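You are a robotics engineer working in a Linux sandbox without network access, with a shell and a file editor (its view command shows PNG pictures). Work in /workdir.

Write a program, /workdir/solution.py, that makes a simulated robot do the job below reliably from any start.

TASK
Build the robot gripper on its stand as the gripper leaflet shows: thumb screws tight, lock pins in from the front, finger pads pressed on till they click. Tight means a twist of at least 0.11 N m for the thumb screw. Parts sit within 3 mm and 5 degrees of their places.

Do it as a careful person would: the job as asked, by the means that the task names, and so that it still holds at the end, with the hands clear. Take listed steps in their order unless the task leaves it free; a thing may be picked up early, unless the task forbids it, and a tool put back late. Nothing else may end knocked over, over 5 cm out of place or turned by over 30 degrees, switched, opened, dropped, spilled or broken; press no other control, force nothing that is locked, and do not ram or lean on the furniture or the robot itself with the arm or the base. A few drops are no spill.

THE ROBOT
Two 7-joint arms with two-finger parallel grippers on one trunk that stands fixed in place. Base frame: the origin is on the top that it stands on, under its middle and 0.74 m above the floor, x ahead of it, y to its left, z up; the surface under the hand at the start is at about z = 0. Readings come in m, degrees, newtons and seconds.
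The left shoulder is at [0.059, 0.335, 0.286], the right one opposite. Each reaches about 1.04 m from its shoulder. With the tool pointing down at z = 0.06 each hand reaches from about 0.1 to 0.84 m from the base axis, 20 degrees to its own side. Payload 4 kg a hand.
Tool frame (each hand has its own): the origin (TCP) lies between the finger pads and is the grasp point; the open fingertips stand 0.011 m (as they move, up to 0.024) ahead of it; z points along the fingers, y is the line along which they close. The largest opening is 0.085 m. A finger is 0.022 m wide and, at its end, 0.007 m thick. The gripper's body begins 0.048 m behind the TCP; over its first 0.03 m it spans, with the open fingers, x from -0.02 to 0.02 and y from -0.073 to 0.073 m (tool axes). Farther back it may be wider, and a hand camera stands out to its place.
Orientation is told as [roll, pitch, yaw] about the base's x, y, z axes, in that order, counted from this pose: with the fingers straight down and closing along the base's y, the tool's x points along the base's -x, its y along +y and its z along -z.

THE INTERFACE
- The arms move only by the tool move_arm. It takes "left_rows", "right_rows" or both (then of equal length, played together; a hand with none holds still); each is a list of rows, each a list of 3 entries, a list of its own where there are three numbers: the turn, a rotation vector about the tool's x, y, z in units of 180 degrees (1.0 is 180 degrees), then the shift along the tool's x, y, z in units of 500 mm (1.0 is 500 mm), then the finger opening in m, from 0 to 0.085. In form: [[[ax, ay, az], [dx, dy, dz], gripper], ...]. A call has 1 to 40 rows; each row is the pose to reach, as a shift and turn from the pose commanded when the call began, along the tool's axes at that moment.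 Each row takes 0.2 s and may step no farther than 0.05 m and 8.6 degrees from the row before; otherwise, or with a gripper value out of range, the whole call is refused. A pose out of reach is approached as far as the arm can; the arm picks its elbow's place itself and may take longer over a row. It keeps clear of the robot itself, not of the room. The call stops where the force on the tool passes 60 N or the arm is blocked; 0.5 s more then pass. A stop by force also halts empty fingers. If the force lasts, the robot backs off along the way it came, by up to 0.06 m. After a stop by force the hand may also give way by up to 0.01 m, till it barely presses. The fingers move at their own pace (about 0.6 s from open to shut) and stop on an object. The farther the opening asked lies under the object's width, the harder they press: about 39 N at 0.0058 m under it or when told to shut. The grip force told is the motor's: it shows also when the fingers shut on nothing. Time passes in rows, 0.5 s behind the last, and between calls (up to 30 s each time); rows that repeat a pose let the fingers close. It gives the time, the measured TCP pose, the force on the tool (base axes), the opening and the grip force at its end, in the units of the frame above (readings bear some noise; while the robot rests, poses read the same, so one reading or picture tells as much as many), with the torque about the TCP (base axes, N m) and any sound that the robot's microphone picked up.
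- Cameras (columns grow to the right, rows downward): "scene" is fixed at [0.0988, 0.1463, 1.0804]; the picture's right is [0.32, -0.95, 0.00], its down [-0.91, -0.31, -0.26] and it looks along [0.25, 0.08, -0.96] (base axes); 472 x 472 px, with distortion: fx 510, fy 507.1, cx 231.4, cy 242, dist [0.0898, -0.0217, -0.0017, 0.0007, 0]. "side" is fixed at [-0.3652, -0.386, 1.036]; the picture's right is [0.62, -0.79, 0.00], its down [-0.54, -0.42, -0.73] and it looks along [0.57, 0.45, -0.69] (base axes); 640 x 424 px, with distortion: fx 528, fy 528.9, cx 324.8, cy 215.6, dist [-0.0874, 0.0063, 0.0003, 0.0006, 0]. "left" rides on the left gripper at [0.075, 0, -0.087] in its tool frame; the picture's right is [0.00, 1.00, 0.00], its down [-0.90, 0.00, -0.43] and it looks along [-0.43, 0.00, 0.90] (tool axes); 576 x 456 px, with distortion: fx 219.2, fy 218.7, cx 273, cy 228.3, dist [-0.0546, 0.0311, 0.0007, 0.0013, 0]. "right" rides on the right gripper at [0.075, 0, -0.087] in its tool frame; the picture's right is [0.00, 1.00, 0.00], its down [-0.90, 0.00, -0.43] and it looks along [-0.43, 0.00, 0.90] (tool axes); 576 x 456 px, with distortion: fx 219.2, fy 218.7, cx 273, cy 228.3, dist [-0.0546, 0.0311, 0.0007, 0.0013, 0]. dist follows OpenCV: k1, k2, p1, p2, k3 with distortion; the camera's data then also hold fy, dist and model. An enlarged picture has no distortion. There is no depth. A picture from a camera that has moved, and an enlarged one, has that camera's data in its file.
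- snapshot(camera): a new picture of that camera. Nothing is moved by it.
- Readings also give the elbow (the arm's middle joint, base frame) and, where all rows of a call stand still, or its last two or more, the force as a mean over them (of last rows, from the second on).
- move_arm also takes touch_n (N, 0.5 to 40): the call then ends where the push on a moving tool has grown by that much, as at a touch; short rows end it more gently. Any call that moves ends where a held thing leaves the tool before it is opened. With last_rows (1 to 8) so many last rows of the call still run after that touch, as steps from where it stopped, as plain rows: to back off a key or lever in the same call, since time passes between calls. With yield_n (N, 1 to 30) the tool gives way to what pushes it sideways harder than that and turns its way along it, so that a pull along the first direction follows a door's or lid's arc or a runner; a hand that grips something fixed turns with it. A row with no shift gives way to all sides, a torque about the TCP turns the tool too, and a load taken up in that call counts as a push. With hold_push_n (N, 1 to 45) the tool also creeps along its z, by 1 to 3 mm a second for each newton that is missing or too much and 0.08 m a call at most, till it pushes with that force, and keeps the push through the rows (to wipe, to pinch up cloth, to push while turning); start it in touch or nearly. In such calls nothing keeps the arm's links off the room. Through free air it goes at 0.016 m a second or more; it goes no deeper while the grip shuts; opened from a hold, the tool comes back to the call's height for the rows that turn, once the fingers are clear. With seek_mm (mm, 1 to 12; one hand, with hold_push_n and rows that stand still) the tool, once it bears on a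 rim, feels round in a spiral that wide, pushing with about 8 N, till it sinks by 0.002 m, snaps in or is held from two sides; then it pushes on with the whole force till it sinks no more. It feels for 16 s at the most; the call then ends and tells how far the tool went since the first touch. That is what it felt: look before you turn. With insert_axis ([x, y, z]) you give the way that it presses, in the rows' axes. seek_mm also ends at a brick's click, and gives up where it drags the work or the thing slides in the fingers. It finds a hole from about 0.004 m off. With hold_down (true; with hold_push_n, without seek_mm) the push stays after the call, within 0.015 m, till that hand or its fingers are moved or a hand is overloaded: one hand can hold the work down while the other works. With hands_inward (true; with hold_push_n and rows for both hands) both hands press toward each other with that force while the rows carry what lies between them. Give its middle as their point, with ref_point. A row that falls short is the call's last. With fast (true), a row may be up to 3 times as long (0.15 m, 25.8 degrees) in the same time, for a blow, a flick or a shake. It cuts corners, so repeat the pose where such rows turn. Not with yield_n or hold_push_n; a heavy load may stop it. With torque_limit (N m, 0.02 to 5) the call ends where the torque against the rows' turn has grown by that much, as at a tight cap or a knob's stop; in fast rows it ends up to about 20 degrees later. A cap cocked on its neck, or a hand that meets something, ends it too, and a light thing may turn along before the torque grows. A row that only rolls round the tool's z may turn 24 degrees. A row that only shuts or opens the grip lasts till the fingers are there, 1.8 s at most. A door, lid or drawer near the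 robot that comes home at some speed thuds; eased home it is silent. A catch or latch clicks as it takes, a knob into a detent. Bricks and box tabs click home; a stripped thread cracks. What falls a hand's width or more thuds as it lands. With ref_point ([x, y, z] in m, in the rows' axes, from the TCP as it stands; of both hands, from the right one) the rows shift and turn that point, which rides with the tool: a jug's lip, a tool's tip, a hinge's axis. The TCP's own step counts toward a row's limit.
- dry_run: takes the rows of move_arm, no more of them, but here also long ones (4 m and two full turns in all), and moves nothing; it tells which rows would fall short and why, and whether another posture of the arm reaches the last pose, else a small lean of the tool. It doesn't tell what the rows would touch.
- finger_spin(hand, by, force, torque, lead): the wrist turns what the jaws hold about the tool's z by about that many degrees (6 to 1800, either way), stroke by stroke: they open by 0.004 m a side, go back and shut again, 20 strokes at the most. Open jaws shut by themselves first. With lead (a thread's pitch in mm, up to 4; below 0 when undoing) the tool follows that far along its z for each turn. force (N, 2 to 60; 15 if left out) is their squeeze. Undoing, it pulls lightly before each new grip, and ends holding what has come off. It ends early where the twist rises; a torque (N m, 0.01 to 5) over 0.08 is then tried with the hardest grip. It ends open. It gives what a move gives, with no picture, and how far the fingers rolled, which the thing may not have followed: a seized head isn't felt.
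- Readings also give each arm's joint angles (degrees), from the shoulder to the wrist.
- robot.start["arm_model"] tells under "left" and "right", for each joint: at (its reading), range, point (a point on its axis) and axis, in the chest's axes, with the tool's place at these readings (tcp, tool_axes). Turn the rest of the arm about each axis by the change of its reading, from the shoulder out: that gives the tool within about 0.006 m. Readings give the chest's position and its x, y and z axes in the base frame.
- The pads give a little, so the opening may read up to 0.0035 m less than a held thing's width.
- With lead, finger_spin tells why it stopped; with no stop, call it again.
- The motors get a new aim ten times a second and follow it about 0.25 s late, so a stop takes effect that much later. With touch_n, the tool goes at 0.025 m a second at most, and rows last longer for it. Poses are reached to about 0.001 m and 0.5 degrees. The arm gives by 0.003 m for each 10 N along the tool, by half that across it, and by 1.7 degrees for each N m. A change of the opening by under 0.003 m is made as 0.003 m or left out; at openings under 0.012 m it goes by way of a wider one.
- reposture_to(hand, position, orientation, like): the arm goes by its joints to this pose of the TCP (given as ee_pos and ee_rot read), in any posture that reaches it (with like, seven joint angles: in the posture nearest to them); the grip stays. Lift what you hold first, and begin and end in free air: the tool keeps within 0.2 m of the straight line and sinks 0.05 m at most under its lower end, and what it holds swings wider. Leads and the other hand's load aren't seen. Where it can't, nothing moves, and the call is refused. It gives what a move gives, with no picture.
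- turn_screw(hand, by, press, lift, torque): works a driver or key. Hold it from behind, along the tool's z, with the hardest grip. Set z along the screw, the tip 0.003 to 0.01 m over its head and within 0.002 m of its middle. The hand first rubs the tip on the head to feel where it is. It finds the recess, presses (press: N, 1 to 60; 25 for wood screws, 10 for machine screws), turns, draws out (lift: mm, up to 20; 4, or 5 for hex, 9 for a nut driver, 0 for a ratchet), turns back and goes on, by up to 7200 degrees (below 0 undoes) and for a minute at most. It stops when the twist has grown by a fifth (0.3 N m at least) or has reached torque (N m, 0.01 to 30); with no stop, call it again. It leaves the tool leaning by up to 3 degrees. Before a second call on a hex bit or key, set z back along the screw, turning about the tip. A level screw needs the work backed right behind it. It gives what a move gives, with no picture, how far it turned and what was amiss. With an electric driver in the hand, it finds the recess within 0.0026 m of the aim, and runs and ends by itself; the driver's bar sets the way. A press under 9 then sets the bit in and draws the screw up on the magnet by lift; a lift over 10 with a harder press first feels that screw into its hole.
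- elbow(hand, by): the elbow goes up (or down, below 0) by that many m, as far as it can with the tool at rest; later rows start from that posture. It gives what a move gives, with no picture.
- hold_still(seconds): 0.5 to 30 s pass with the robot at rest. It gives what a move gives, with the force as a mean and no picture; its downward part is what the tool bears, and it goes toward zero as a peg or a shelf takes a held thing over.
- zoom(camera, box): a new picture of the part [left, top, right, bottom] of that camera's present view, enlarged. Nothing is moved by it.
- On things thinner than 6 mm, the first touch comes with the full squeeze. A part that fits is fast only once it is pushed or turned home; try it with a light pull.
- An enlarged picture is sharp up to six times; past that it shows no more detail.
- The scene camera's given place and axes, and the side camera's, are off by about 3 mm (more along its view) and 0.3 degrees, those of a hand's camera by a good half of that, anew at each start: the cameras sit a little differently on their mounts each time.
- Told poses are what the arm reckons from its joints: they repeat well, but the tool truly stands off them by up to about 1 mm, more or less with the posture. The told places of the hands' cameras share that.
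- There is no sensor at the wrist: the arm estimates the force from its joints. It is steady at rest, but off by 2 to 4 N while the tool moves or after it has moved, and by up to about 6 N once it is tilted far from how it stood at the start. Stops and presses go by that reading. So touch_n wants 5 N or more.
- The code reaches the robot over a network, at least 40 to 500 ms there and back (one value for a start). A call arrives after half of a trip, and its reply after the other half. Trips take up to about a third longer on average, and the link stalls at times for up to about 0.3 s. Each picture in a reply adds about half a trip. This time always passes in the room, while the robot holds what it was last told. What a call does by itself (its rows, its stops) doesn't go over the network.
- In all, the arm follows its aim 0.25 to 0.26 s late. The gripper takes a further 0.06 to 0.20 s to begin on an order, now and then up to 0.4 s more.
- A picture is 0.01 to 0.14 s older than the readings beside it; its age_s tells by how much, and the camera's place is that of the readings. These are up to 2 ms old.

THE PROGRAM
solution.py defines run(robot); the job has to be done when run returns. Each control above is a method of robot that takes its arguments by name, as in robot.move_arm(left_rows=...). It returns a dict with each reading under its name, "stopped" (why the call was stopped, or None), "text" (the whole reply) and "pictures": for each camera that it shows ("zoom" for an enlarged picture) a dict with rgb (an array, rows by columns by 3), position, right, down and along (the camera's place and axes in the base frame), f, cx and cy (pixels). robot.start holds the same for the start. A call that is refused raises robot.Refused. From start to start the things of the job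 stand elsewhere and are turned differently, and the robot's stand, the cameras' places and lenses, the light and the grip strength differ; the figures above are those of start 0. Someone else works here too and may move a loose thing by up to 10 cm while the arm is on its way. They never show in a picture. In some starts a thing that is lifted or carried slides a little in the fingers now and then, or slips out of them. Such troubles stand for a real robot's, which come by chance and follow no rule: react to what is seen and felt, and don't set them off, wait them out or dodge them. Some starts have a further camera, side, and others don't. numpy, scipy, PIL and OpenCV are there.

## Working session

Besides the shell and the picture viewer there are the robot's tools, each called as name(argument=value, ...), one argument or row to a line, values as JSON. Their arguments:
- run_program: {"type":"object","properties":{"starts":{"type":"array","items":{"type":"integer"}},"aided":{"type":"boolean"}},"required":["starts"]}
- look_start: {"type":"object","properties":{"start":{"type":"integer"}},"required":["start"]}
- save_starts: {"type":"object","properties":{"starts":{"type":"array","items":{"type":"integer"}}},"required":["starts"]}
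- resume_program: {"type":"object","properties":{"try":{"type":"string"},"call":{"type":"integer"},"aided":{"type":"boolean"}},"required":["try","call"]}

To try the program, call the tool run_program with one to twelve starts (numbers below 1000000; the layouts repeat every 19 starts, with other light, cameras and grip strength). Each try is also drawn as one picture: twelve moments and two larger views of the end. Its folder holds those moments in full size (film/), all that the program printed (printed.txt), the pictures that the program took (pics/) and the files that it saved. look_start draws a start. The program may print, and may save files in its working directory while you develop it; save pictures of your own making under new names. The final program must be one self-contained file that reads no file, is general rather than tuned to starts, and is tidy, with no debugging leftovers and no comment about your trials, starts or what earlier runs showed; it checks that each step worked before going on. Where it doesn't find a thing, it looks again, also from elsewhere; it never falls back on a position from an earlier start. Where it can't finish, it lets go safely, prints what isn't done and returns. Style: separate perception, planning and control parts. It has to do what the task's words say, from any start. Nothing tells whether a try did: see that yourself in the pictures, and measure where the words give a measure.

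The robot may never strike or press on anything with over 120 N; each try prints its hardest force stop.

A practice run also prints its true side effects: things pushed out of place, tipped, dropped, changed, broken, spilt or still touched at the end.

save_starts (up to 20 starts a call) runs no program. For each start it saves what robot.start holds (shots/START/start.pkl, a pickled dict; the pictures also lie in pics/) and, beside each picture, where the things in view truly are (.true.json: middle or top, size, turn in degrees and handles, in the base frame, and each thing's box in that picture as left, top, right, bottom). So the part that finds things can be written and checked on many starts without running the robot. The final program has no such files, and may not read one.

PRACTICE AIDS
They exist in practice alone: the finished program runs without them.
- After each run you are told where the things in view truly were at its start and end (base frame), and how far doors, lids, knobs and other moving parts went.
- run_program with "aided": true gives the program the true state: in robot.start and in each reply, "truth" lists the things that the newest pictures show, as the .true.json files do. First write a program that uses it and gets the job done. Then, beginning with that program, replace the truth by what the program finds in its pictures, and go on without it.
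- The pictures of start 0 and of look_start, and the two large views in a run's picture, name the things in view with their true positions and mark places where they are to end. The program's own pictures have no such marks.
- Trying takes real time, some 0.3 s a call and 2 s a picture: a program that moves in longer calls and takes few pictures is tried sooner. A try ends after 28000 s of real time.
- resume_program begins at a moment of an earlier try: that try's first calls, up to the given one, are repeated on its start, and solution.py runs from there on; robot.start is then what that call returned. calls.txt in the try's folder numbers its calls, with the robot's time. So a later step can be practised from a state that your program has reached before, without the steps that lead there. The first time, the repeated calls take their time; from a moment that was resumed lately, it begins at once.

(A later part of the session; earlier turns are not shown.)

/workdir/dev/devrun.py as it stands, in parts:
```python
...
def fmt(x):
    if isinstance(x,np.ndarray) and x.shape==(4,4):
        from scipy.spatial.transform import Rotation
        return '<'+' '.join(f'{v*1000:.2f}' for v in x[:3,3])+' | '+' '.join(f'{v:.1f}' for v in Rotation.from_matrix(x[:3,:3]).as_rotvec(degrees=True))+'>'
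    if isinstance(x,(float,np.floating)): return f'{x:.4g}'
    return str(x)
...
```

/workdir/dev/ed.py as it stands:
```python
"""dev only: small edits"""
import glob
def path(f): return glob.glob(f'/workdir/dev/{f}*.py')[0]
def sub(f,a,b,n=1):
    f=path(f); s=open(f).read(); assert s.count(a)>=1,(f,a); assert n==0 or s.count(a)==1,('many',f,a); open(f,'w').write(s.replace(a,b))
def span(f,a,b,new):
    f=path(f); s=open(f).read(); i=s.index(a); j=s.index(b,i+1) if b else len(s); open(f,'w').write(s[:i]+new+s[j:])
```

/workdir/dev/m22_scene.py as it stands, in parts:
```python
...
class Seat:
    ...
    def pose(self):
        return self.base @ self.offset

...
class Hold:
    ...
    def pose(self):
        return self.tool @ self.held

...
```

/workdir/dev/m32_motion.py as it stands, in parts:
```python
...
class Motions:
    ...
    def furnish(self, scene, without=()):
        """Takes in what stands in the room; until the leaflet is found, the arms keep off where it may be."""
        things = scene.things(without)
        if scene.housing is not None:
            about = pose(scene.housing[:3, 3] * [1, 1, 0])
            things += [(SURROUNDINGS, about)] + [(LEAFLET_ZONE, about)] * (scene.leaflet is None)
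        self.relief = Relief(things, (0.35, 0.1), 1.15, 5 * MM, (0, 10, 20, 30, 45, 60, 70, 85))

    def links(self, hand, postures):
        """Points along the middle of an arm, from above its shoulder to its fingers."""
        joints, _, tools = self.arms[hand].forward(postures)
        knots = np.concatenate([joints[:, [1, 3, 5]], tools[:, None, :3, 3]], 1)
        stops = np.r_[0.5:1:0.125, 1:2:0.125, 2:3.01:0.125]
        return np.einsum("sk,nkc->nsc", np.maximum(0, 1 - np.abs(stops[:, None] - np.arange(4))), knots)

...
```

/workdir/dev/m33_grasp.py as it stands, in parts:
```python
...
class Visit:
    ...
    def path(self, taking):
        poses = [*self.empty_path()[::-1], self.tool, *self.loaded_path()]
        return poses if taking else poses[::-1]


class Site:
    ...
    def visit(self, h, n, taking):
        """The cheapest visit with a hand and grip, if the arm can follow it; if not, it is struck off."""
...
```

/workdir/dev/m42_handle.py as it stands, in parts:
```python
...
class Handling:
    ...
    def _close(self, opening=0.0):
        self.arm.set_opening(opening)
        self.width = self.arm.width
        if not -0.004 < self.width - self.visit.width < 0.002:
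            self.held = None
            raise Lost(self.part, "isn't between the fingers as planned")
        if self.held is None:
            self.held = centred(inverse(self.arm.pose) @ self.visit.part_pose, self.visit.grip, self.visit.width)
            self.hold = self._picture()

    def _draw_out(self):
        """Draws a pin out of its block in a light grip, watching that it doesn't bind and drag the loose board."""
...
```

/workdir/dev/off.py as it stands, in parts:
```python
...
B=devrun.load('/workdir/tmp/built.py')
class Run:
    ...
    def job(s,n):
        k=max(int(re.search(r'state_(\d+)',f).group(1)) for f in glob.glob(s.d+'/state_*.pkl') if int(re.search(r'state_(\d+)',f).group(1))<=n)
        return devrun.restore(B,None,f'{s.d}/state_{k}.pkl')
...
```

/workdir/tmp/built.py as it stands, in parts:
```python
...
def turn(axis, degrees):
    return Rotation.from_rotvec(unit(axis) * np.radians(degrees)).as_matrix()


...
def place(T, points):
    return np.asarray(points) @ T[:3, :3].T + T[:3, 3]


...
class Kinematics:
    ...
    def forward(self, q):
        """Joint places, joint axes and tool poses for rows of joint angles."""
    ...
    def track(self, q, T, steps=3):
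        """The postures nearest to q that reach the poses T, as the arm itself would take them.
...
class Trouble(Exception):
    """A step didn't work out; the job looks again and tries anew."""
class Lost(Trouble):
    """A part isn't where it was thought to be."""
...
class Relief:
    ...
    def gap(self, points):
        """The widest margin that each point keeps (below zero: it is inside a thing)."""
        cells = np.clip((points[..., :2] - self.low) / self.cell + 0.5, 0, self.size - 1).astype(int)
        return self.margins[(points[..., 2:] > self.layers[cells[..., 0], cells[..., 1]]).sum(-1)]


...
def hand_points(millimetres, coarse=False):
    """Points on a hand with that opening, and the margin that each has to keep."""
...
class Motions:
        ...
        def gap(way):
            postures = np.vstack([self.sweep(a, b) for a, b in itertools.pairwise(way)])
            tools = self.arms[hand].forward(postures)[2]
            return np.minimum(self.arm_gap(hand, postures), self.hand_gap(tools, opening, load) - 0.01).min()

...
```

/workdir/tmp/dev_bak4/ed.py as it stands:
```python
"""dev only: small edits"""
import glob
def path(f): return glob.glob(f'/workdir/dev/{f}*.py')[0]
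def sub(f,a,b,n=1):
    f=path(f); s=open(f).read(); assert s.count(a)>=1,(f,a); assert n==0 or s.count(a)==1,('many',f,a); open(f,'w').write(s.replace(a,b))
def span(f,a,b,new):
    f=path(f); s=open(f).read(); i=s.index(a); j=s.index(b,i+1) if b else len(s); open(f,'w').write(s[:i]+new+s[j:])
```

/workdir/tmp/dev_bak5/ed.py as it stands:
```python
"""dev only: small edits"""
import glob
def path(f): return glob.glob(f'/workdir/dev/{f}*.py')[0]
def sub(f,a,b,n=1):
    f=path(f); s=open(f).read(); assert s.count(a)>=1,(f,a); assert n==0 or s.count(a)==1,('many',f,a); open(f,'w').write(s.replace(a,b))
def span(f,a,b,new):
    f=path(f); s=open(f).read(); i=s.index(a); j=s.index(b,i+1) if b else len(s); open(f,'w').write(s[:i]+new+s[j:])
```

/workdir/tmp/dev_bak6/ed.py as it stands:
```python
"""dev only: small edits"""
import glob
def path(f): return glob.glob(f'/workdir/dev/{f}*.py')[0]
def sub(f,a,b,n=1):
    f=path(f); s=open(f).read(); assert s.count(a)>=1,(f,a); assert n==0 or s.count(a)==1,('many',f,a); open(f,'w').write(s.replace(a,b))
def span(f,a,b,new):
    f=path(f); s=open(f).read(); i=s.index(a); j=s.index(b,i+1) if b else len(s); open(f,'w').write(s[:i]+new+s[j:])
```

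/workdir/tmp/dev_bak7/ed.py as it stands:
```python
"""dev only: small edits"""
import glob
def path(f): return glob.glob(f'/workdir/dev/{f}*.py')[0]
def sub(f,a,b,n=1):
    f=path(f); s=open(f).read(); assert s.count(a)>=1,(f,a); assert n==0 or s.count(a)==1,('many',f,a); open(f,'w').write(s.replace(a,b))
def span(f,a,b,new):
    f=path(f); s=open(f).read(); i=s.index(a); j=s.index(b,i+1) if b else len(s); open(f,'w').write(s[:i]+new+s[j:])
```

```bash
cd /workdir; sed -n 1125,1200p runs/039_start86/log.txt | grep -v 'zoom' | cut -c1-170 | grep -v '^  \. '; dev/pic 039_start86 692,695,696,700,702,709 3 0.7; sed -n '/^def hand_shape/,/^def [a-z_]*(/p;/^def sensor_shape/,/^def camera_shape/p' dev/m11_parts.py
```

```text
#714 repo r   > 396.5 -2.0 535.9 | -40.1 3.2 141.3 F -0.8 0.9 1.3 w85.1 q=[41, -5, -1, 83, -4, 62, -78] 
#715 repo r   > 398.1 -328.6 791.6 | -64.5 9.8 94.7 F -0.1 2.3 4.9 w85.1 q=[-1, -20, 0, 60, -1, 75, -78] 
#716 repo l   > 271.7 70.2 495.7 | -19.8 21.8 91.4 F -2.5 2.4 0.9 w84.7 q=[53, -16, -1, 92, 5, 75, 30] 
#717 repo l   > 53.0 162.6 278.1 | 3.5 -11.9 0.1 F -0.3 1.2 -0.1 w84.7 q=[110, -13, 0, 124, 10, 76, 66] 
#718 move l n1 d0.0 g85  > 53.1 162.4 278.3 | 3.5 -11.8 0.2 F -0.3 1.2 -0.1 w84.7  
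  * found sensor 0.7775 <81.08 179.82 0.20 | -1.1 2.2 -176.7>
== plan sensor right w=12.0 tilt 6>4 to=seat grip <0.00 -10.90 42.09 | -125.2 -125.2 -4.4> 2.5s
#720 repo l   > 271.5 70.6 496.4 | -28.5 6.7 57.1 F -3.0 1.2 -0.9 w84.7 q=[54, -16, -1, 92, 5, 76, 66] 
#721 repo l   > 398.6 329.1 791.2 | -62.9 21.2 100.7 F -1.5 -0.2 0.6 w84.7 q=[1, -20, 0, 60, 1, 75, 66] 
#722 repo r   > 426.7 18.4 520.0 | -23.2 27.3 -178.6 F 1.2 1.0 1.4 w85.1 q=[35, 3, -8, 75, 0, 67, -36] 
#723 repo r   > 83.4 161.6 220.4 | -0.5 5.5 -86.9 F -1.1 1.7 1.4 w85.1 q=[85, 26, -3, 90, 0, 59, 6] 
#724 move r n1 d0.0 g23  > 83.6 162.3 220.3 | -0.6 5.6 -86.6 F -0.5 2.4 0.3 w22.9  
#726 move r n3 d117.8 g23  > 81.0 164.4 102.0 | 0.0 3.9 -90.1 F -1.9 0.6 1.4 w22.9  
#728 move r n1 d30.0 g23  > 81.2 166.2 72.0 | 0.0 3.9 -90.1 F -1.4 2.2 0.7 w22.9  
#729 move r n8 d30.0 g23 touch=8 > 80.5 168.7 41.6 | 0.0 3.9 -90.1 F -2.0 0.0 1.3 w22.9  
#731 move r n1 d0.4 g23  > 80.6 168.8 42.0 | 0.0 4.0 -90.6 F -2.1 0.9 0.8 w22.9  
#732 move r n1 d0.0 g0  > 80.5 168.8 42.0 | 0.0 4.0 -90.6 F -1.9 0.8 0.9 w12.1  
#734 move r n4 d20.0 g0 touch=25 > 81.0 168.7 62.2 | 0.0 4.0 -90.6 F -1.2 2.2 0.5 w12.1  
  * like 0.9769
#736 move r n4 d158.0 g0  > 81.8 168.3 220.0 | 0.0 4.0 -90.7 F -0.9 1.8 0.7 w12.1  
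#737 repo r   > 314.7 -2.1 219.8 | 0.1 4.0 -179.8 F -1.7 1.2 2.1 w12.1 q=[54, 18, -1, 102, 4, 58, -56] 
  * like 0.9302
#740 move r n3 d111.1 g0  > 315.2 -2.5 109.1 | 0.1 4.0 179.8 F -1.0 0.8 2.4 w12.1  
  * like 0.9205
#743 move r n1 d4.1 g0  > 315.2 -2.6 104.1 | 0.1 4.0 -179.7 F -1.1 0.4 0.7 w12.1  
#744 move r n13 d18.0 g0 touch=6 > 314.9 -2.1 101.4 | 0.1 4.0 -179.7 F -0.9 1.0 1.2 w12.1  STOP row 6 touch
  * touch 0.01361 <-0.40 -0.47 13.61 | 0.0 -0.1 0.2>
#745 move r n5 d0.0 g0 hold_=8 seek_=2 > 314.9 -2.7 86.1 | -0.1 4.2 -179.7 F -1.8 1.4 2.8 w12.1  the right: [-0.0002, -0.0005, -0.0151] STOP row 5 sank/held
  * seek -0.001656 <0.05 -0.32 -1.66 | 0.2 0.1 0.2>
  * end -0.001656 <0.05 -0.32 -1.66 | 0.2 0.1 0.2>
#746 move r n1 d0.0 g17  > 314.9 -2.7 86.0 | -0.1 4.2 -179.7 F -1.1 1.3 2.1 w16.7  
#748 move r n3 d20.0 g17  > 313.8 -2.4 105.8 | -0.1 4.3 -179.7 F -1.7 1.5 -0.1 w16.7  
#749 move r n1 d40.0 g17  > 310.1 -2.9 146.4 | -0.1 4.3 -179.7 F -0.8 1.7 1.3 w16.7  
#751 move r n2 d74.1 g17  > 310.1 -2.8 220.0 | -0.2 4.3 -179.7 F -1.0 2.2 1.2 w16.7  
#752 repo r   > 398.1 -328.1 790.5 | -61.2 29.5 105.2 F 0.5 1.0 3.9 w16.7 q=[1, -20, 0, 60, 0, 75, -58] 
#753 repo l   > 320.4 35.8 242.8 | 2.3 -26.9 31.1 F 0.1 0.9 1.2 w84.7 q=[68, 19, -1, 103, 29, 68, 67] 
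#754 move l n1 d0.0 g85  > 320.6 35.9 243.2 | 2.2 -26.8 31.2 F 0.2 0.9 1.2 w84.7  
#756 repo l   > 331.2 113.9 237.5 | -19.7 -21.1 0.9 F -1.6 1.4 -0.8 w84.7 q=[97, -14, 53, 136, 24, 26, 121] 
#757 move l n1 d0.0 g85  > 331.2 113.9 237.4 | -19.7 -21.1 1.0 F -1.6 1.4 -0.8 w84.7  
  * seated sensor 0.7793 1.001 0.7414
  * misfit <-0.22 -0.24 0.08 | -0.0 0.2 -0.4>
  * closed 0.0004933
==== wrist camera 0 (state_758) cpu 196
== plan wrist camera left w=22.2 tilt 2>0 to=bench grip <-21.50 19.31 11.10 | -0.0 127.3 -127.3> 4.5s
#759 repo l   > 243.6 59.3 220.4 | 1.4 1.7 -0.4 F -2.4 1.2 0.4 w84.7 q=[54, 10, -1, 113, 0, 59, 126] 
#760 move l n1 d0.0 g33  > 243.6 59.5 220.2 | 1.4 1.8 -0.4 F -2.4 1.2 0.3 w33.2  
def sensor_shape():
    return Shape([Solid(block(12, 10, (0, 40)), "yellow", 1.2), Solid(rod(7.5, (40, 49)), "steel")], 1.0)


def camera_shape():
def hand_shape(opening):
    """What a hand's camera sees of that hand."""
    return _hand_shape(round(opening / MM * 10))
```

View /workdir/tmp/a.png

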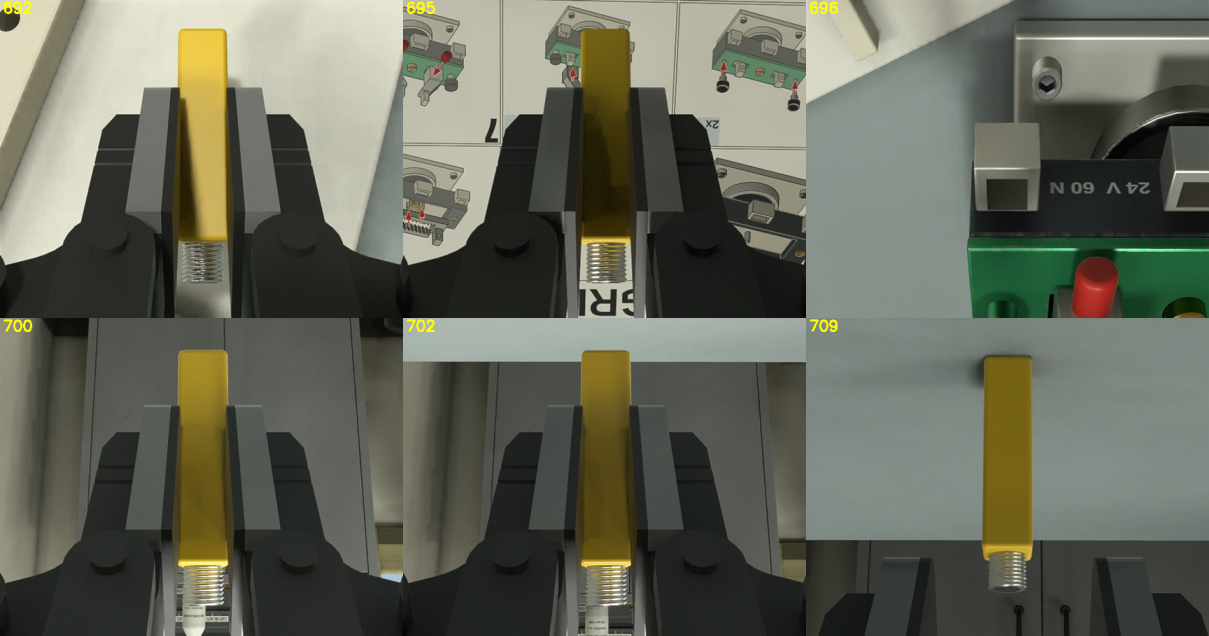

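```bash
cd /workdir; grep -n -E '^ *69[4-8]' runs/039_start86/calls.txt | cut -c1-400; ls runs/039_start86/dump | head -5; cat dev/m31_room.py dev/m32_motion.py; cat dev/off.py
```

```text
694:694 1434.5 s zoom
695:695 1434.7 s zoom
696:696 1436.1 s move_arm
697:697 1437.3 s move_arm
698:698 1443.7 s reposture_to
0070_0001_pinion.pkl
0070_0002_pinion.pkl
0072_0003_pinion.pkl
0072_0004_pinion.pkl
0075_0005_pinion.pkl
from m22_scene import *
from m30_kin import *
# ---8<---
class Trouble(Exception):
    """A step didn't work out; the job looks again and tries anew."""


class Lost(Trouble):
    """A part isn't where it was thought to be."""

    def __init__(self, part, how):
        super().__init__(f"the {part.kind.name} {how}")
        self.part = part


class Unfinished(Exception):
    """The job can't be finished."""


class Relief:
    """The top surface of things over a square of the bench, grown by each of some margins (mm)."""

    def __init__(self, things, middle, half, cell, margins):
        self.low, self.cell, self.size = np.asarray(middle[:2]) - half, cell, int(2 * half / cell) + 1
        self.margins = np.r_[-1, margins] * MM
        top = np.zeros((self.size, self.size), np.float32)
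        for shape, T in things:
            for solid in shape.solids:
                self._draw(top, solid, T)
        reaches = np.round(self.margins[1:] / cell).astype(int)
        self.layers = np.stack([cv2.dilate(top, cv2.getStructuringElement(cv2.MORPH_ELLIPSE, (2 * n + 1,) * 2))
                                + np.float32(margin) for n, margin in zip(reaches, self.margins[1:])], -1)

    def _draw(self, top, solid, T):
        corners = (place(T, solid.corners)[:, :2] - self.low) / self.cell
        first, last = np.clip([corners.min(0), corners.max(0) + 2], 0, self.size).astype(int)
        if (last > first).all():
            normals = solid.planes[:, :3] @ T[:3, :3].T
            offsets = solid.planes[:, 3] - normals @ T[:3, 3] - 0.4 * self.cell * np.hypot(*normals.T[:2])
            spots = np.moveaxis(np.mgrid[first[0]:last[0], first[1]:last[1]], 0, -1) * self.cell + self.low
            slopes = np.where(np.abs(normals[:, 2]) < 1e-6, 1e-6, normals[:, 2])
            heights = -(spots @ normals[:, :2].T + offsets) / slopes
            upper, lower = heights[..., slopes > 0].min(-1), heights[..., slopes < 0].max(-1)
            part = top[first[0]:last[0], first[1]:last[1]]
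            part[:] = np.maximum(part, np.where(upper > lower, upper, 0))

    def gap(self, points):
        """The widest margin that each point keeps (below zero: it is inside a thing)."""
        cells = np.clip((points[..., :2] - self.low) / self.cell + 0.5, 0, self.size - 1).astype(int)
        return self.margins[(points[..., 2:] > self.layers[cells[..., 0], cells[..., 1]]).sum(-1)]


def surface_points(solids, spacing):
    """Points on the edges and faces of solids, about a spacing (mm) apart."""
    points = np.vstack([np.vstack([s.ridges(spacing * MM)[:, :3], s.skin(spacing * MM)[0]]) for s in solids])
    return points[np.unique(np.round(points / (spacing * MM)), axis=0, return_index=True)[1]]


@functools.lru_cache(maxsize=64)
def hand_points(millimetres, coarse=False):
    """Points on a hand with that opening, and the margin that each has to keep."""
    opening = millimetres * MM
    links = linkage_solids(opening)
    groups = [(pad_solids(opening, 0) + links[:2], 3, 0), (links[2:], 7, 2), (palm_solids(), 16, 7)]
    clouds = [surface_points(solids, 25 if coarse else spacing) for solids, spacing, _ in groups]
    return np.vstack(clouds), np.repeat([margin * MM for *_, margin in groups], [len(c) for c in clouds])


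def carried(poses, points):
    """The points as each of many poses places them."""
    return points @ poses[:, :3, :3].swapaxes(1, 2) + poses[:, None, :3, 3]


def robot_stand(shoulders):
    """The robot's own fixed parts: the columns under the shoulders and the camera mast between them."""
    pole = np.vstack([lathe((50, 100), sides=8), lathe((50, 650), at=(-170, 0), sides=8)])
    return Shape([Solid(rod(130, (0, z + 45), (x, y)), "white") for x, y, z in np.array(shoulders) / MM]
                 + [Solid(rod(100, (0, 30)), "dark"), Solid(block((-110, 72), 62, (0, 117)), "dark"),
                    Solid(pole, "dark")])


def surroundings():
    """The bounds of the workplace about the stand: walls behind and to the left, other work to the right."""
    return Shape([Solid(block((400, 1500), 3000, (0, 2000)), "white"),
                  Solid(block(3000, (600, 1500), (0, 2000)), "white"),
                  Solid(block(3000, (-1500, -560), (0, 200)), "white")])


SURROUNDINGS = surroundings()
LEAFLET_ZONE = Shape([Solid(block((130, 400), 760, (0, 270)), "white")])
from m31_room import *
# ---8<---
CRUISE, OVER_LOOSE_PARTS = 0.22, 0.09
NOMINAL_MOUNT = pose((0.075, 0, -0.0874), turn(Z, 90) @ turn(X, -25.5))
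NO_LOAD = np.zeros((0, 3))


class Motions:
    """Plans how the arms get about in a room; while one works, the other waits high up."""

    WAITING = np.array([0.0, -20, 0, 60, 0, 75, 0])
    LINK, ENOUGH = 0.05, 0.01

    def __init__(self, start):
        chest = pose(start["chest position"], np.array(start["chest axes"]).T)
        self.arms = {hand: Kinematics(start["arm_model"][hand], chest) for hand in HANDS}
        self.stand = robot_stand([arm.shoulder for arm in self.arms.values()])
        self.waiting = {hand: self.links(other_hand(hand), self.WAITING)[0] for hand in HANDS}
        self.furnish(Scene(self.stand))

    def furnish(self, scene, without=()):
        """Takes in what stands in the room; until the leaflet is found, the arms keep off where it may be."""
        things = scene.things(without)
        if scene.housing is not None:
            about = pose(scene.housing[:3, 3] * [1, 1, 0])
            things += [(SURROUNDINGS, about)] + [(LEAFLET_ZONE, about)] * (scene.leaflet is None)
        self.relief = Relief(things, (0.35, 0.1), 1.15, 5 * MM, (0, 10, 20, 30, 45, 60, 70, 85))

    def links(self, hand, postures):
        """Points along the middle of an arm, from above its shoulder to its fingers."""
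        joints, _, tools = self.arms[hand].forward(postures)
        knots = np.concatenate([joints[:, [1, 3, 5]], tools[:, None, :3, 3]], 1)
        stops = np.r_[0.5:1:0.125, 1:2:0.125, 2:3.01:0.125]
        return np.einsum("sk,nkc->nsc", np.maximum(0, 1 - np.abs(stops[:, None] - np.arange(4))), knots)

    def arm_gap(self, hand, postures):
        """How clear each posture keeps the arm of the room, of the other arm and of the space behind."""
        links = self.links(hand, postures)
        other = np.linalg.norm(links[:, :, None] - self.waiting[hand], axis=-1).min((1, 2)) - 0.15
        return np.min([self.relief.gap(links[:, :-4]).min(1) - self.LINK, other, links[..., 0].min(1) + 0.22], 0)

    def hand_gap(self, tools, opening, load=NO_LOAD):
        points = np.vstack([hand_points(round(opening / MM), True)[0], load])
        return self.relief.gap(carried(tools, points)).min(1)

    def carrying_height(self, T, opening, load):
        """The least height at which a hand that rises from a pose has its load well clear of everything."""
        lowest = place(T, np.vstack([hand_points(round(opening / MM), True)[0], load]))[:, 2].min()
        heights = np.arange(T[2, 3] + max(0.0, OVER_LOOSE_PARTS - lowest), CRUISE, 0.02)
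        return next((z for z in heights if self.hand_gap(cruising(T, z)[None], opening, load)[0] >= 0.03), CRUISE)

    def allows(self, hand, posture, T, opening, load):
        """Whether a hand can go from a posture to a pose close by and be clear there."""
        q, reached = self.arms[hand].track([posture], T[None], 5)
        return reached[0] and self.arms[hand].margin(q)[0] > 2 and min(
            self.arm_gap(hand, q)[0], self.hand_gap(T[None], opening, load)[0] - 0.005) >= 0

    def strain(self, hand, tools):
        """A quick and lenient guess at the cost of the arm's posture for each pose of the tool."""
        arm = self.arms[hand]
        margin = arm.margin(wrap(arm.elbow_up(tools)))
        return np.where(margin < -4, np.inf, self._posture_cost(margin)).min(1, initial=np.inf)

    @staticmethod
    def _posture_cost(margin):
        return np.abs(Kinematics.SWIVELS) / 60 + np.maximum(0, 20 - margin) / 8

    def route(self, hand, poses):
        """The best posture in which to begin a run through poses, and its cost (None: there is none)."""
        arm = self.arms[hand]
        first, reached = (values[0] for values in arm.postures(poses[:1]))
        q, margin, gap = first, arm.margin(first), self.arm_gap(hand, first)
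        for T in poses[1:]:
            if not (reached & (margin > 4)).any():
                return None
            q, fine = arm.track(q, np.tile(T, (len(q), 1, 1)), 4)
            reached, margin = reached & fine, np.minimum(margin, arm.margin(q))
            gap = np.minimum(gap, self.arm_gap(hand, q))
        cost = self._posture_cost(margin) + np.maximum(0, 0.03 - gap) / 0.02
        cost[~reached | (margin < 4) | (gap < self.ENOUGH - 1e-6)] = np.inf
        best = np.argmin(cost)
        return (first[best], cost[best]) if cost[best] < np.inf else None

    def _raised(self, hand, q, height):
        arm = self.arms[hand]
        for _ in range(3):
            lifted, reached = arm.track([q], shifted(arm.forward(q)[2][0], Z * height / 3)[None], 4)
            q = lifted[0] if reached[0] and arm.margin(lifted)[0] > 0 else q
        return q

    @staticmethod
    def sweep(a, b):
        return np.linspace(a, b, 2 + int(np.abs(b - a).max() / 4))

    def _stages(self, hand, a, b):
        """The way between two postures, cut into stretches in which the tool goes nearly straight."""
        path = self.arms[hand].forward(self.sweep(a, b))[2][:, :3, 3]
        straight = np.linspace(path[0], path[-1], len(path))
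        if np.linalg.norm(path - straight, axis=1).max() < 0.14 and path[:, 2].min() > straight[:, 2].min() - 0.03:
            return [b]
        return self._stages(hand, a, (a + b) / 2) + self._stages(hand, (a + b) / 2, b)

    def _usual_ways(self, hand, start, end):
        yield [start, end]
        for height in (0.05, 0.12, 0.3):
            up, over, down = (self._raised(hand, q, height) for q in (start, (start + end) / 2, end))
            yield from ([start, *stops, end] for stops in ([over], [up], [down], [up, down]))
        middle = np.r_[self.WAITING[:6], (start[6] + end[6]) / 2]
        yield from ([start, middle, end], [start, up, middle, down, end])

    def _detour(self, hand, start, end, clear):
        """A clear way between two postures, found by growing a tree at random from each (None: none is found)."""
        rng, trees = np.random.default_rng(0), ([[start]], [[end]])
        for n in range(2000):
            way, onward = (tree[rng.integers(len(tree))] for tree in (trees[n % 2], trees[1 - n % 2]))
            q = way[-1] + rng.normal(0, 12, 7)
            if self.arms[hand].margin(q) > 2 and clear([way[-1], q]):
                trees[n % 2].append([*way, q])
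                if clear([q, onward[-1]]):
                    return [*way, q, *onward[::-1]][::-1 if n % 2 else 1]
        return None

    def transit(self, hand, start, end, opening, load=NO_LOAD):
        """Postures that lead from one posture to another, clear of everything."""
        def gap(way):
            postures = np.vstack([self.sweep(a, b) for a, b in itertools.pairwise(way)])
            tools = self.arms[hand].forward(postures)[2]
            return np.minimum(self.arm_gap(hand, postures), self.hand_gap(tools, opening, load) - 0.01).min()

        at_ends = min(gap([start, start]), gap([end, end]))
        for wanted in (0.02, 0.01, 0.0):
            def clear(way):
                return gap(way) >= min(wanted, at_ends) - 1e-6

            way = next(filter(clear, self._usual_ways(hand, start, end)), None)
            if way is None and wanted < 0.02:
                way = self._detour(hand, start, end, clear)
            if way:
                return [q for a, b in itertools.pairwise(way) for q in self._stages(hand, a, b)]
        raise Trouble("no clear way for the arm")

    def reach(self, postures, tools):
        """The hand, pose and posture that suit best for coming down to any one of some poses."""
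        routes = [(hand, T, self.route(hand, [cruising(T), T])) for hand in postures for T in tools]
        rated = [(route[1] + np.abs(route[0] - postures[hand]).max() / 60, hand, T, route[0])
                 for hand, T, route in routes if route]
        if not rated:
            raise Trouble("no arm reaches there")
        return min(rated, key=lambda option: option[0])[1:]

    def viewpoint(self, postures, point, sight, distance):
        """A hand, pose and posture from which its camera sees a point along a line of sight.

        postures holds the present posture of each hand that may do it.
        """
        sight, options = unit(sight), []
        level = Rotation.align_vectors([sight], [TOOL_DOWN @ turn(Y, -8) @ Z])[0].as_matrix() @ TOOL_DOWN
        for roll in range(0, 360, 30):
            R = turn(sight, roll) @ level
            T = pose(point - distance * sight - R @ NOMINAL_MOUNT[:3, 3], R)
            if self.hand_gap(T[None], 0.085)[0] >= 0.03:
                options += [(hand, T, self.route(hand, [T])) for hand in postures]
        rated = [(route[1] + np.abs(route[0] - postures[hand]).max() / 60 + angle(T[:3, 2], -Z) / 20,
                  hand, T, route[0]) for hand, T, route in options if route]
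        return min(rated, key=lambda option: option[0])[1:] if rated else None

    def station(self, hands, spot, yaw):
        """A hand, pose and posture from which its camera overlooks the bench about a spot."""
        for height, flip, hand in itertools.product((0.45, 0.39), (0, 180), hands):
            R = turn(Z, yaw + flip) @ TOOL_DOWN
            T = pose(np.r_[spot, height] + 0.055 * R[:, 0] - R @ NOMINAL_MOUNT[:3, 3], R)
            route = self.route(hand, [T]) if self.hand_gap(T[None], 0.085)[0] >= 0.02 else None
            if route:
                return hand, T, route[0]
        return None


def cruising(T, height=CRUISE):
    return shifted(T, Z * max(0.0, height - T[2, 3]))


def other_hand(hand):
    return HANDS[1 - HANDS.index(hand)]
"""dev only: rebuilds views of a run offline"""
import sys; sys.path.insert(0,'/workdir/dev')
import devrun,glob,re,os,json,cv2,numpy as np
from devrun import fmt
B=devrun.load('/workdir/tmp/built.py')
class Run:
    def __init__(s,run):
        s.d=f'/workdir/runs/{run}'; s.log=open(s.d+'/log.txt').read()
        s.calls=[int(m) for m in re.findall(r'^#(\d+) zoom',s.log,re.M)]
        s.fs=sorted(glob.glob(s.d+'/pics/*_zoom.png'),key=lambda f:int(os.path.basename(f).split('_')[0]))[-len(s.calls):]
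    def job(s,n):
        k=max(int(re.search(r'state_(\d+)',f).group(1)) for f in glob.glob(s.d+'/state_*.pkl') if int(re.search(r'state_(\d+)',f).group(1))<=n)
        return devrun.restore(B,None,f'{s.d}/state_{k}.pkl')
    def view(s,n,job=None):
        job=job or s.job(n); f=s.fs[s.calls.index(n)]; j=json.load(open(f[:-4]+'.json')); rgb=cv2.imread(f)[...,::-1].copy()
        told=B.pose(j['position'],np.array([j['right'],j['down'],j['along']]).T)
        best=None
        for m in re.finditer(r'^#(\d+) \w+ ([lr]) .*?> (\S+) (\S+) (\S+) \| (\S+) (\S+) (\S+) F .*? w([\d.]+)',s.log,re.M):
            if int(m.group(1))>n: break
            v=list(map(float,m.groups()[2:])); T=B.pose(np.array(v[:3])/1000,B.Rotation.from_euler('xyz',v[3:6],degrees=True).as_matrix()@B.TOOL_DOWN)
            if np.linalg.norm((T@B.NOMINAL_MOUNT)[:3,3]-told[:3,3])<0.006: best=(m.group(2),T,v[6]/1000)
        arm=job.shop.arms['left' if best[0]=='l' else 'right']
        v=B.View(dict(rgb=rgb,f=j['f'],cx=j['cx'],cy=j['cy']),best[1]@arm.mount,[(B.hand_shape(best[2]),best[1])]); v.rgb=rgb; v.n=n; v.tool=best[1]; return v
def draw(v,things,colours=((255,0,255),(0,255,0),(0,255,255))):
    im=v.rgb[...,::-1].copy()
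    for k,(shape,T) in enumerate(things):
        eye=B.place(B.inverse(T),v.eye); p,a,w=shape.outline(eye,shape.edges_facing(eye)); P=B.place(T,p); P=P[v.open_to(P)]
        for q in v.project(P)[0]: cv2.circle(im,(int(q[0]*16),int(q[1]*16)),13,colours[k%len(colours)],-1,cv2.LINE_AA,4)
    return im
def show(ims,cols=3,k=.75):
    ims=[cv2.resize(i,None,fx=k,fy=k,interpolation=cv2.INTER_AREA) for i in ims]
    h=max(i.shape[0] for i in ims);w=max(i.shape[1] for i in ims); cols=min(cols,len(ims))
    M=np.zeros((h*((len(ims)+cols-1)//cols),w*cols,3),np.uint8)
    for k,i in enumerate(ims): M[k//cols*h:k//cols*h+i.shape[0],k%cols*w:k%cols*w+i.shape[1]]=i
    cv2.imwrite('/workdir/tmp/a.png',M)
```

```bash
cd /workdir; cat > tmp/t3.py <<'EOF'
import sys; sys.path.insert(0,'/workdir/dev')
from off import *
r=Run('039_start86'); job=r.job(697); sc=job.scene; m=job.shop.motions
for p in sc.parts: print(p.kind.name,p.number,fmt(p.pose))
print([fmt(b) for b in sc.boards])
T=B.pose(np.array([305.3,-2.6,110.6])/1000,B.Rotation.from_euler('xyz',[-0.1,-46.2,-0.4],degrees=True).as_matrix()@B.TOOL_DOWN)
m.furnish(sc,[p for p in sc.parts if p.kind is B.SENSOR and p.number is None])
q,ok=m.arms['right'].track([np.array([84,19,-1,123,61,55,50.])],T[None],8); print(q.round(),ok)
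print(m.links('right',q)[0].round(3)); print(m.relief.gap(m.links('right',q))[0])
print(m.arms['right'].forward(q)[0][0].round(3))
pts=B.place(T,B.hand_points(10)[0]); g=m.relief.gap(pts); i=np.argsort(g)[:5]; print(pts[i].round(3),g[i]); print('lowest',pts[pts[:,2].argmin()])
EOF
python tmp/t3.py; sed -n '/^def fingertip/,/^def hand_shape/p' dev/m11_parts.py; ls runs/039_start86/film
```

```text
lock pin 0 <345.98 94.34 84.85 | 69.2 -69.3 -69.3>
lock pin 1 <345.93 25.52 84.86 | 69.2 -69.3 -69.3>
thumb screw 1 <358.30 -4.08 63.80 | 0.0 0.0 90.0>
thumb screw 0 <358.39 123.92 63.79 | -0.0 0.0 -90.0>
sensor None <272.78 -176.52 8.08 | 0.4 -0.6 -67.3>
sensor 0 <325.48 121.94 46.01 | -0.0 0.0 -90.0>
cover 0 <358.35 59.92 70.00 | -0.0 0.0 -90.0>
finger pad 1 <358.37 40.46 125.80 | 0.0 0.0 90.0>
wrist camera None <262.60 72.04 11.09 | 91.3 0.9 -1.8>
finger 1 <358.33 25.51 76.00 | 0.0 0.0 90.0>
finger 0 <358.38 94.33 76.00 | -0.0 0.0 -90.0>
rack 0 <358.37 94.33 58.20 | -0.0 0.0 -90.0>
rack 1 <358.32 25.51 58.20 | 0.0 0.0 90.0>
pinion 0 <358.34 59.92 58.20 | -0.0 0.0 -87.2>
finger pad 0 <358.40 79.38 125.80 | -0.0 0.0 -90.0>
['<237.11 -101.98 -0.00 | 0.0 0.0 -67.6>', '<339.34 295.22 -0.00 | 0.0 -0.0 -90.0>']
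[[ 88.  36.   3. 129.  78.  46.  22.]] [ True]
[[ 0.069 -0.207  0.457]
 [ 0.07  -0.177  0.499]
 [ 0.071 -0.146  0.542]
 [ 0.072 -0.116  0.585]
 [ 0.073 -0.085  0.628]
 [ 0.074 -0.074  0.59 ]
 [ 0.075 -0.064  0.552]
 [ 0.077 -0.053  0.514]
 [ 0.078 -0.043  0.476]
 [ 0.079 -0.032  0.438]
 [ 0.08  -0.022  0.401]
 [ 0.081 -0.011  0.363]
 [ 0.082 -0.     0.325]
 [ 0.11  -0.001  0.298]
 [ 0.138 -0.001  0.271]
 [ 0.166 -0.001  0.245]
 [ 0.194 -0.001  0.218]
 [ 0.222 -0.002  0.191]
 [ 0.249 -0.002  0.164]
 [ 0.277 -0.002  0.137]
 [ 0.305 -0.003  0.111]]
[0.085 0.085 0.085 0.085 0.085 0.085 0.085 0.085 0.085 0.085 0.085 0.085 0.085 0.085 0.085 0.085 0.085 0.085 0.07  0.045 0.03 ]
[[ 0.06  -0.33   0.157]
 [ 0.065 -0.33   0.286]
 [ 0.076 -0.208  0.457]
 [ 0.073 -0.085  0.628]
 [ 0.077 -0.029  0.427]
 [ 0.082 -0.     0.325]
 [ 0.203 -0.002  0.209]]
[[0.323 0.009 0.094]
 [0.325 0.008 0.095]
 [0.327 0.009 0.098]
 [0.325 0.009 0.096]
 [0.331 0.004 0.102]] [0.   0.   0.   0.   0.01]
lowest [0.3154 0.0073 0.0857]
def fingertip(opening):
    """How far the fingertips stand ahead of the TCP."""
    return np.sqrt(0.0575 ** 2 - (opening / 2 - 0.0057) ** 2) - 0.033


def pad_solids(opening, rounding=5):
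    """The hand's two pads, in the tool's frame, their corners rounded by some mm."""
    half, tip, a = opening / 2 / MM, fingertip(opening) / MM, np.radians(np.arange(0, 91, 15))
    rim = [(x * (11 + rounding * (np.cos(t) - 1)), tip + rounding * (np.sin(t) - 1)) for x in (-1, 1) for t in a]
    rim += [(-11, tip - 37.4), (11, tip - 37.4)]
    return [Solid([(x, side * (half + y), z) for x, z in rim for y in (0, 6.65)], "dark") for side in (-1, 1)]


def linkage_solids(opening):
    """The backs of the pads and the links that carry them."""
    half, tip = opening / 2 / MM, fingertip(opening) / MM
    joint, pivot = np.array([half + 7.5, tip - 44.5]), np.array([13.2, -77.5])
    swing = np.arctan2(*(joint - pivot)) - np.arctan2(37, 44)
    crank = np.array([30.6, -83.5]) + 31.7 * np.array([np.cos(swing + 0.12), -np.sin(swing + 0.12)])
    knuckle = joint + [18, -6.5]
    a = np.radians(np.arange(0, 360, 45))

    def link(*ends):
        return np.array([(x, y + 6.3 * np.cos(t), z + 6.3 * np.sin(t))
                         for (y, z), wide in ends for x in (-wide, wide) for t in a])

    bodies = [block(14.5, (half + 6.65, half + 13.4), (tip - 45, tip - 6.3)), link((joint, 14.5), (pivot, 19.5)),
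              link((joint, 8), (knuckle, 8)), link((knuckle, 14.5), (crank, 14.5))]
    return [Solid(body * [1, side, 1], "dark") for body in bodies for side in (-1, 1)]


def palm_solids():
    """The rigid parts of the hand: palm, body, a box, the camera and its pod."""
    return [Solid(np.vstack([block(34, 40, (-50, -49)), block(36, 84, (-92, -82))]), "dark"),
            Solid(lathe((76, -92), (80, -150), (86, -200), sides=12), "dark"),
            Solid(block((-62, -35), 36, (-113, -72)), "dark"),
            Solid(block((35, 95), 28, (-120, -88)), "dark"),
            Solid(block((35, 86), 92, (-172, -132)), "steel")]


@functools.lru_cache(maxsize=64)
def _hand_shape(tenths):
    opening = tenths * MM / 10
    return Shape(pad_solids(opening) + linkage_solids(opening) + palm_solids()[:2])


def hand_shape(opening):
00_0s.png
01_45s.png
02_102s.png
03_157s.png
04_232s.png
05_339s.png
06_420s.png
07_738s.png
08_1044s.png
09_1362s.png
10_1511s.png
11_1717s.png
```

```bash
cd /workdir; cat > tmp/wstat.py <<'EOF'
import re,glob,collections,numpy as np
d=collections.defaultdict(list)
for f in sorted(glob.glob('/workdir/runs/03[4-9]_*/log.txt')):
    plan=None
    for l in open(f):
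        m=re.match(r'== plan (.*?) (left|right) w=([\d.]+)',l)
        if m: plan=(m.group(1),float(m.group(3)))
        m=re.match(r'#(\d+) move . n1 d0.0 g0 .* w([\d.]+)',l)
        if m and plan:
            d[plan].append((round(float(m.group(2))-plan[1],1),f.split('/')[3],m.group(1))); plan=None
for k,v in sorted(d.items()):
    a=np.array([x[0] for x in v]); print(k,len(a),np.percentile(a,[0,10,50,90,100]).round(1),[x for x in v if abs(x[0]-np.median(a))>0.9])
EOF
python tmp/wstat.py
```

```text
('cover', 54.0) 34 [-0.1 -0.1  0.   0.1  0.1] []
('finger', 7.9) 2 [0. 0. 0. 0. 0.] []
('finger', 18.8) 50 [-0.2 -0.1  0.   0.4  0.4] []
('finger pad', 14.7) 42 [-0.4 -0.4 -0.3 -0.2  0.2] []
('finger pad', 20.9) 2 [-0.7 -0.7 -0.6 -0.6 -0.6] []
('lock pin', 12.8) 50 [-0.1 -0.1  0.   0.2  0.2] []
('pinion', 14.0) 34 [-1.3 -1.2 -0.4  0.   0.1] []
('rack', 11.9) 50 [-0.1  0.   0.1  0.2  0.3] []
('rack', 15.9) 17 [-0.1 -0.1  0.1  0.2  0.2] []
('sensor', 10.0) 1 [-0.1 -0.1 -0.1 -0.1 -0.1] []
('sensor', 12.0) 48 [-2.1 -0.1  0.   0.1  0.2] [(-1.9, '036_start58', '823'), (-2.1, '039_start86', '689')]
('thumb screw', 11.0) 6 [-0.2 -0.2 -0.2 -0.1 -0.1] []
('thumb screw', 19.9) 114 [-0.8 -0.8 -0.3  0.2  0.3] []
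('wrist camera', 17.9) 3 [0.1 0.1 0.2 0.4 0.5] []
('wrist camera', 19.9) 1 [0.1 0.1 0.1 0.1 0.1] []
('wrist camera', 22.2) 4 [-0.3 -0.3 -0.2 -0.2 -0.2] []
('wrist camera', 43.7) 50 [0.2 0.2 0.3 0.4 0.5] []
```

```bash
cd /workdir; cat > tmp/e8.py <<'EOF'
import sys; sys.path.insert(0,'/workdir/dev')
from ed import *
sub('m42','''            raise Lost(self.part, "isn't between the fingers as planned")
        if self.held is None:
''','''            raise Lost(self.part, "isn't between the fingers as planned")
        if self.kind is SENSOR and abs(self.width - self.visit.width) > 1.2 * MM:
            self.part.pose = self.part.pose @ pose(rotation=turn(Z, 90))
            raise Trouble("the sensor's width shows that it lies on its other side")
        if self.held is None:
''')
EOF
python tmp/e8.py; dev/final tmp/final_try.py; cat solution.py
```

```text
2820 lines
import sys; sys.path.insert(0,'/workdir/dev')
import devrun
def run(robot): devrun.run(robot,cached=False)
```

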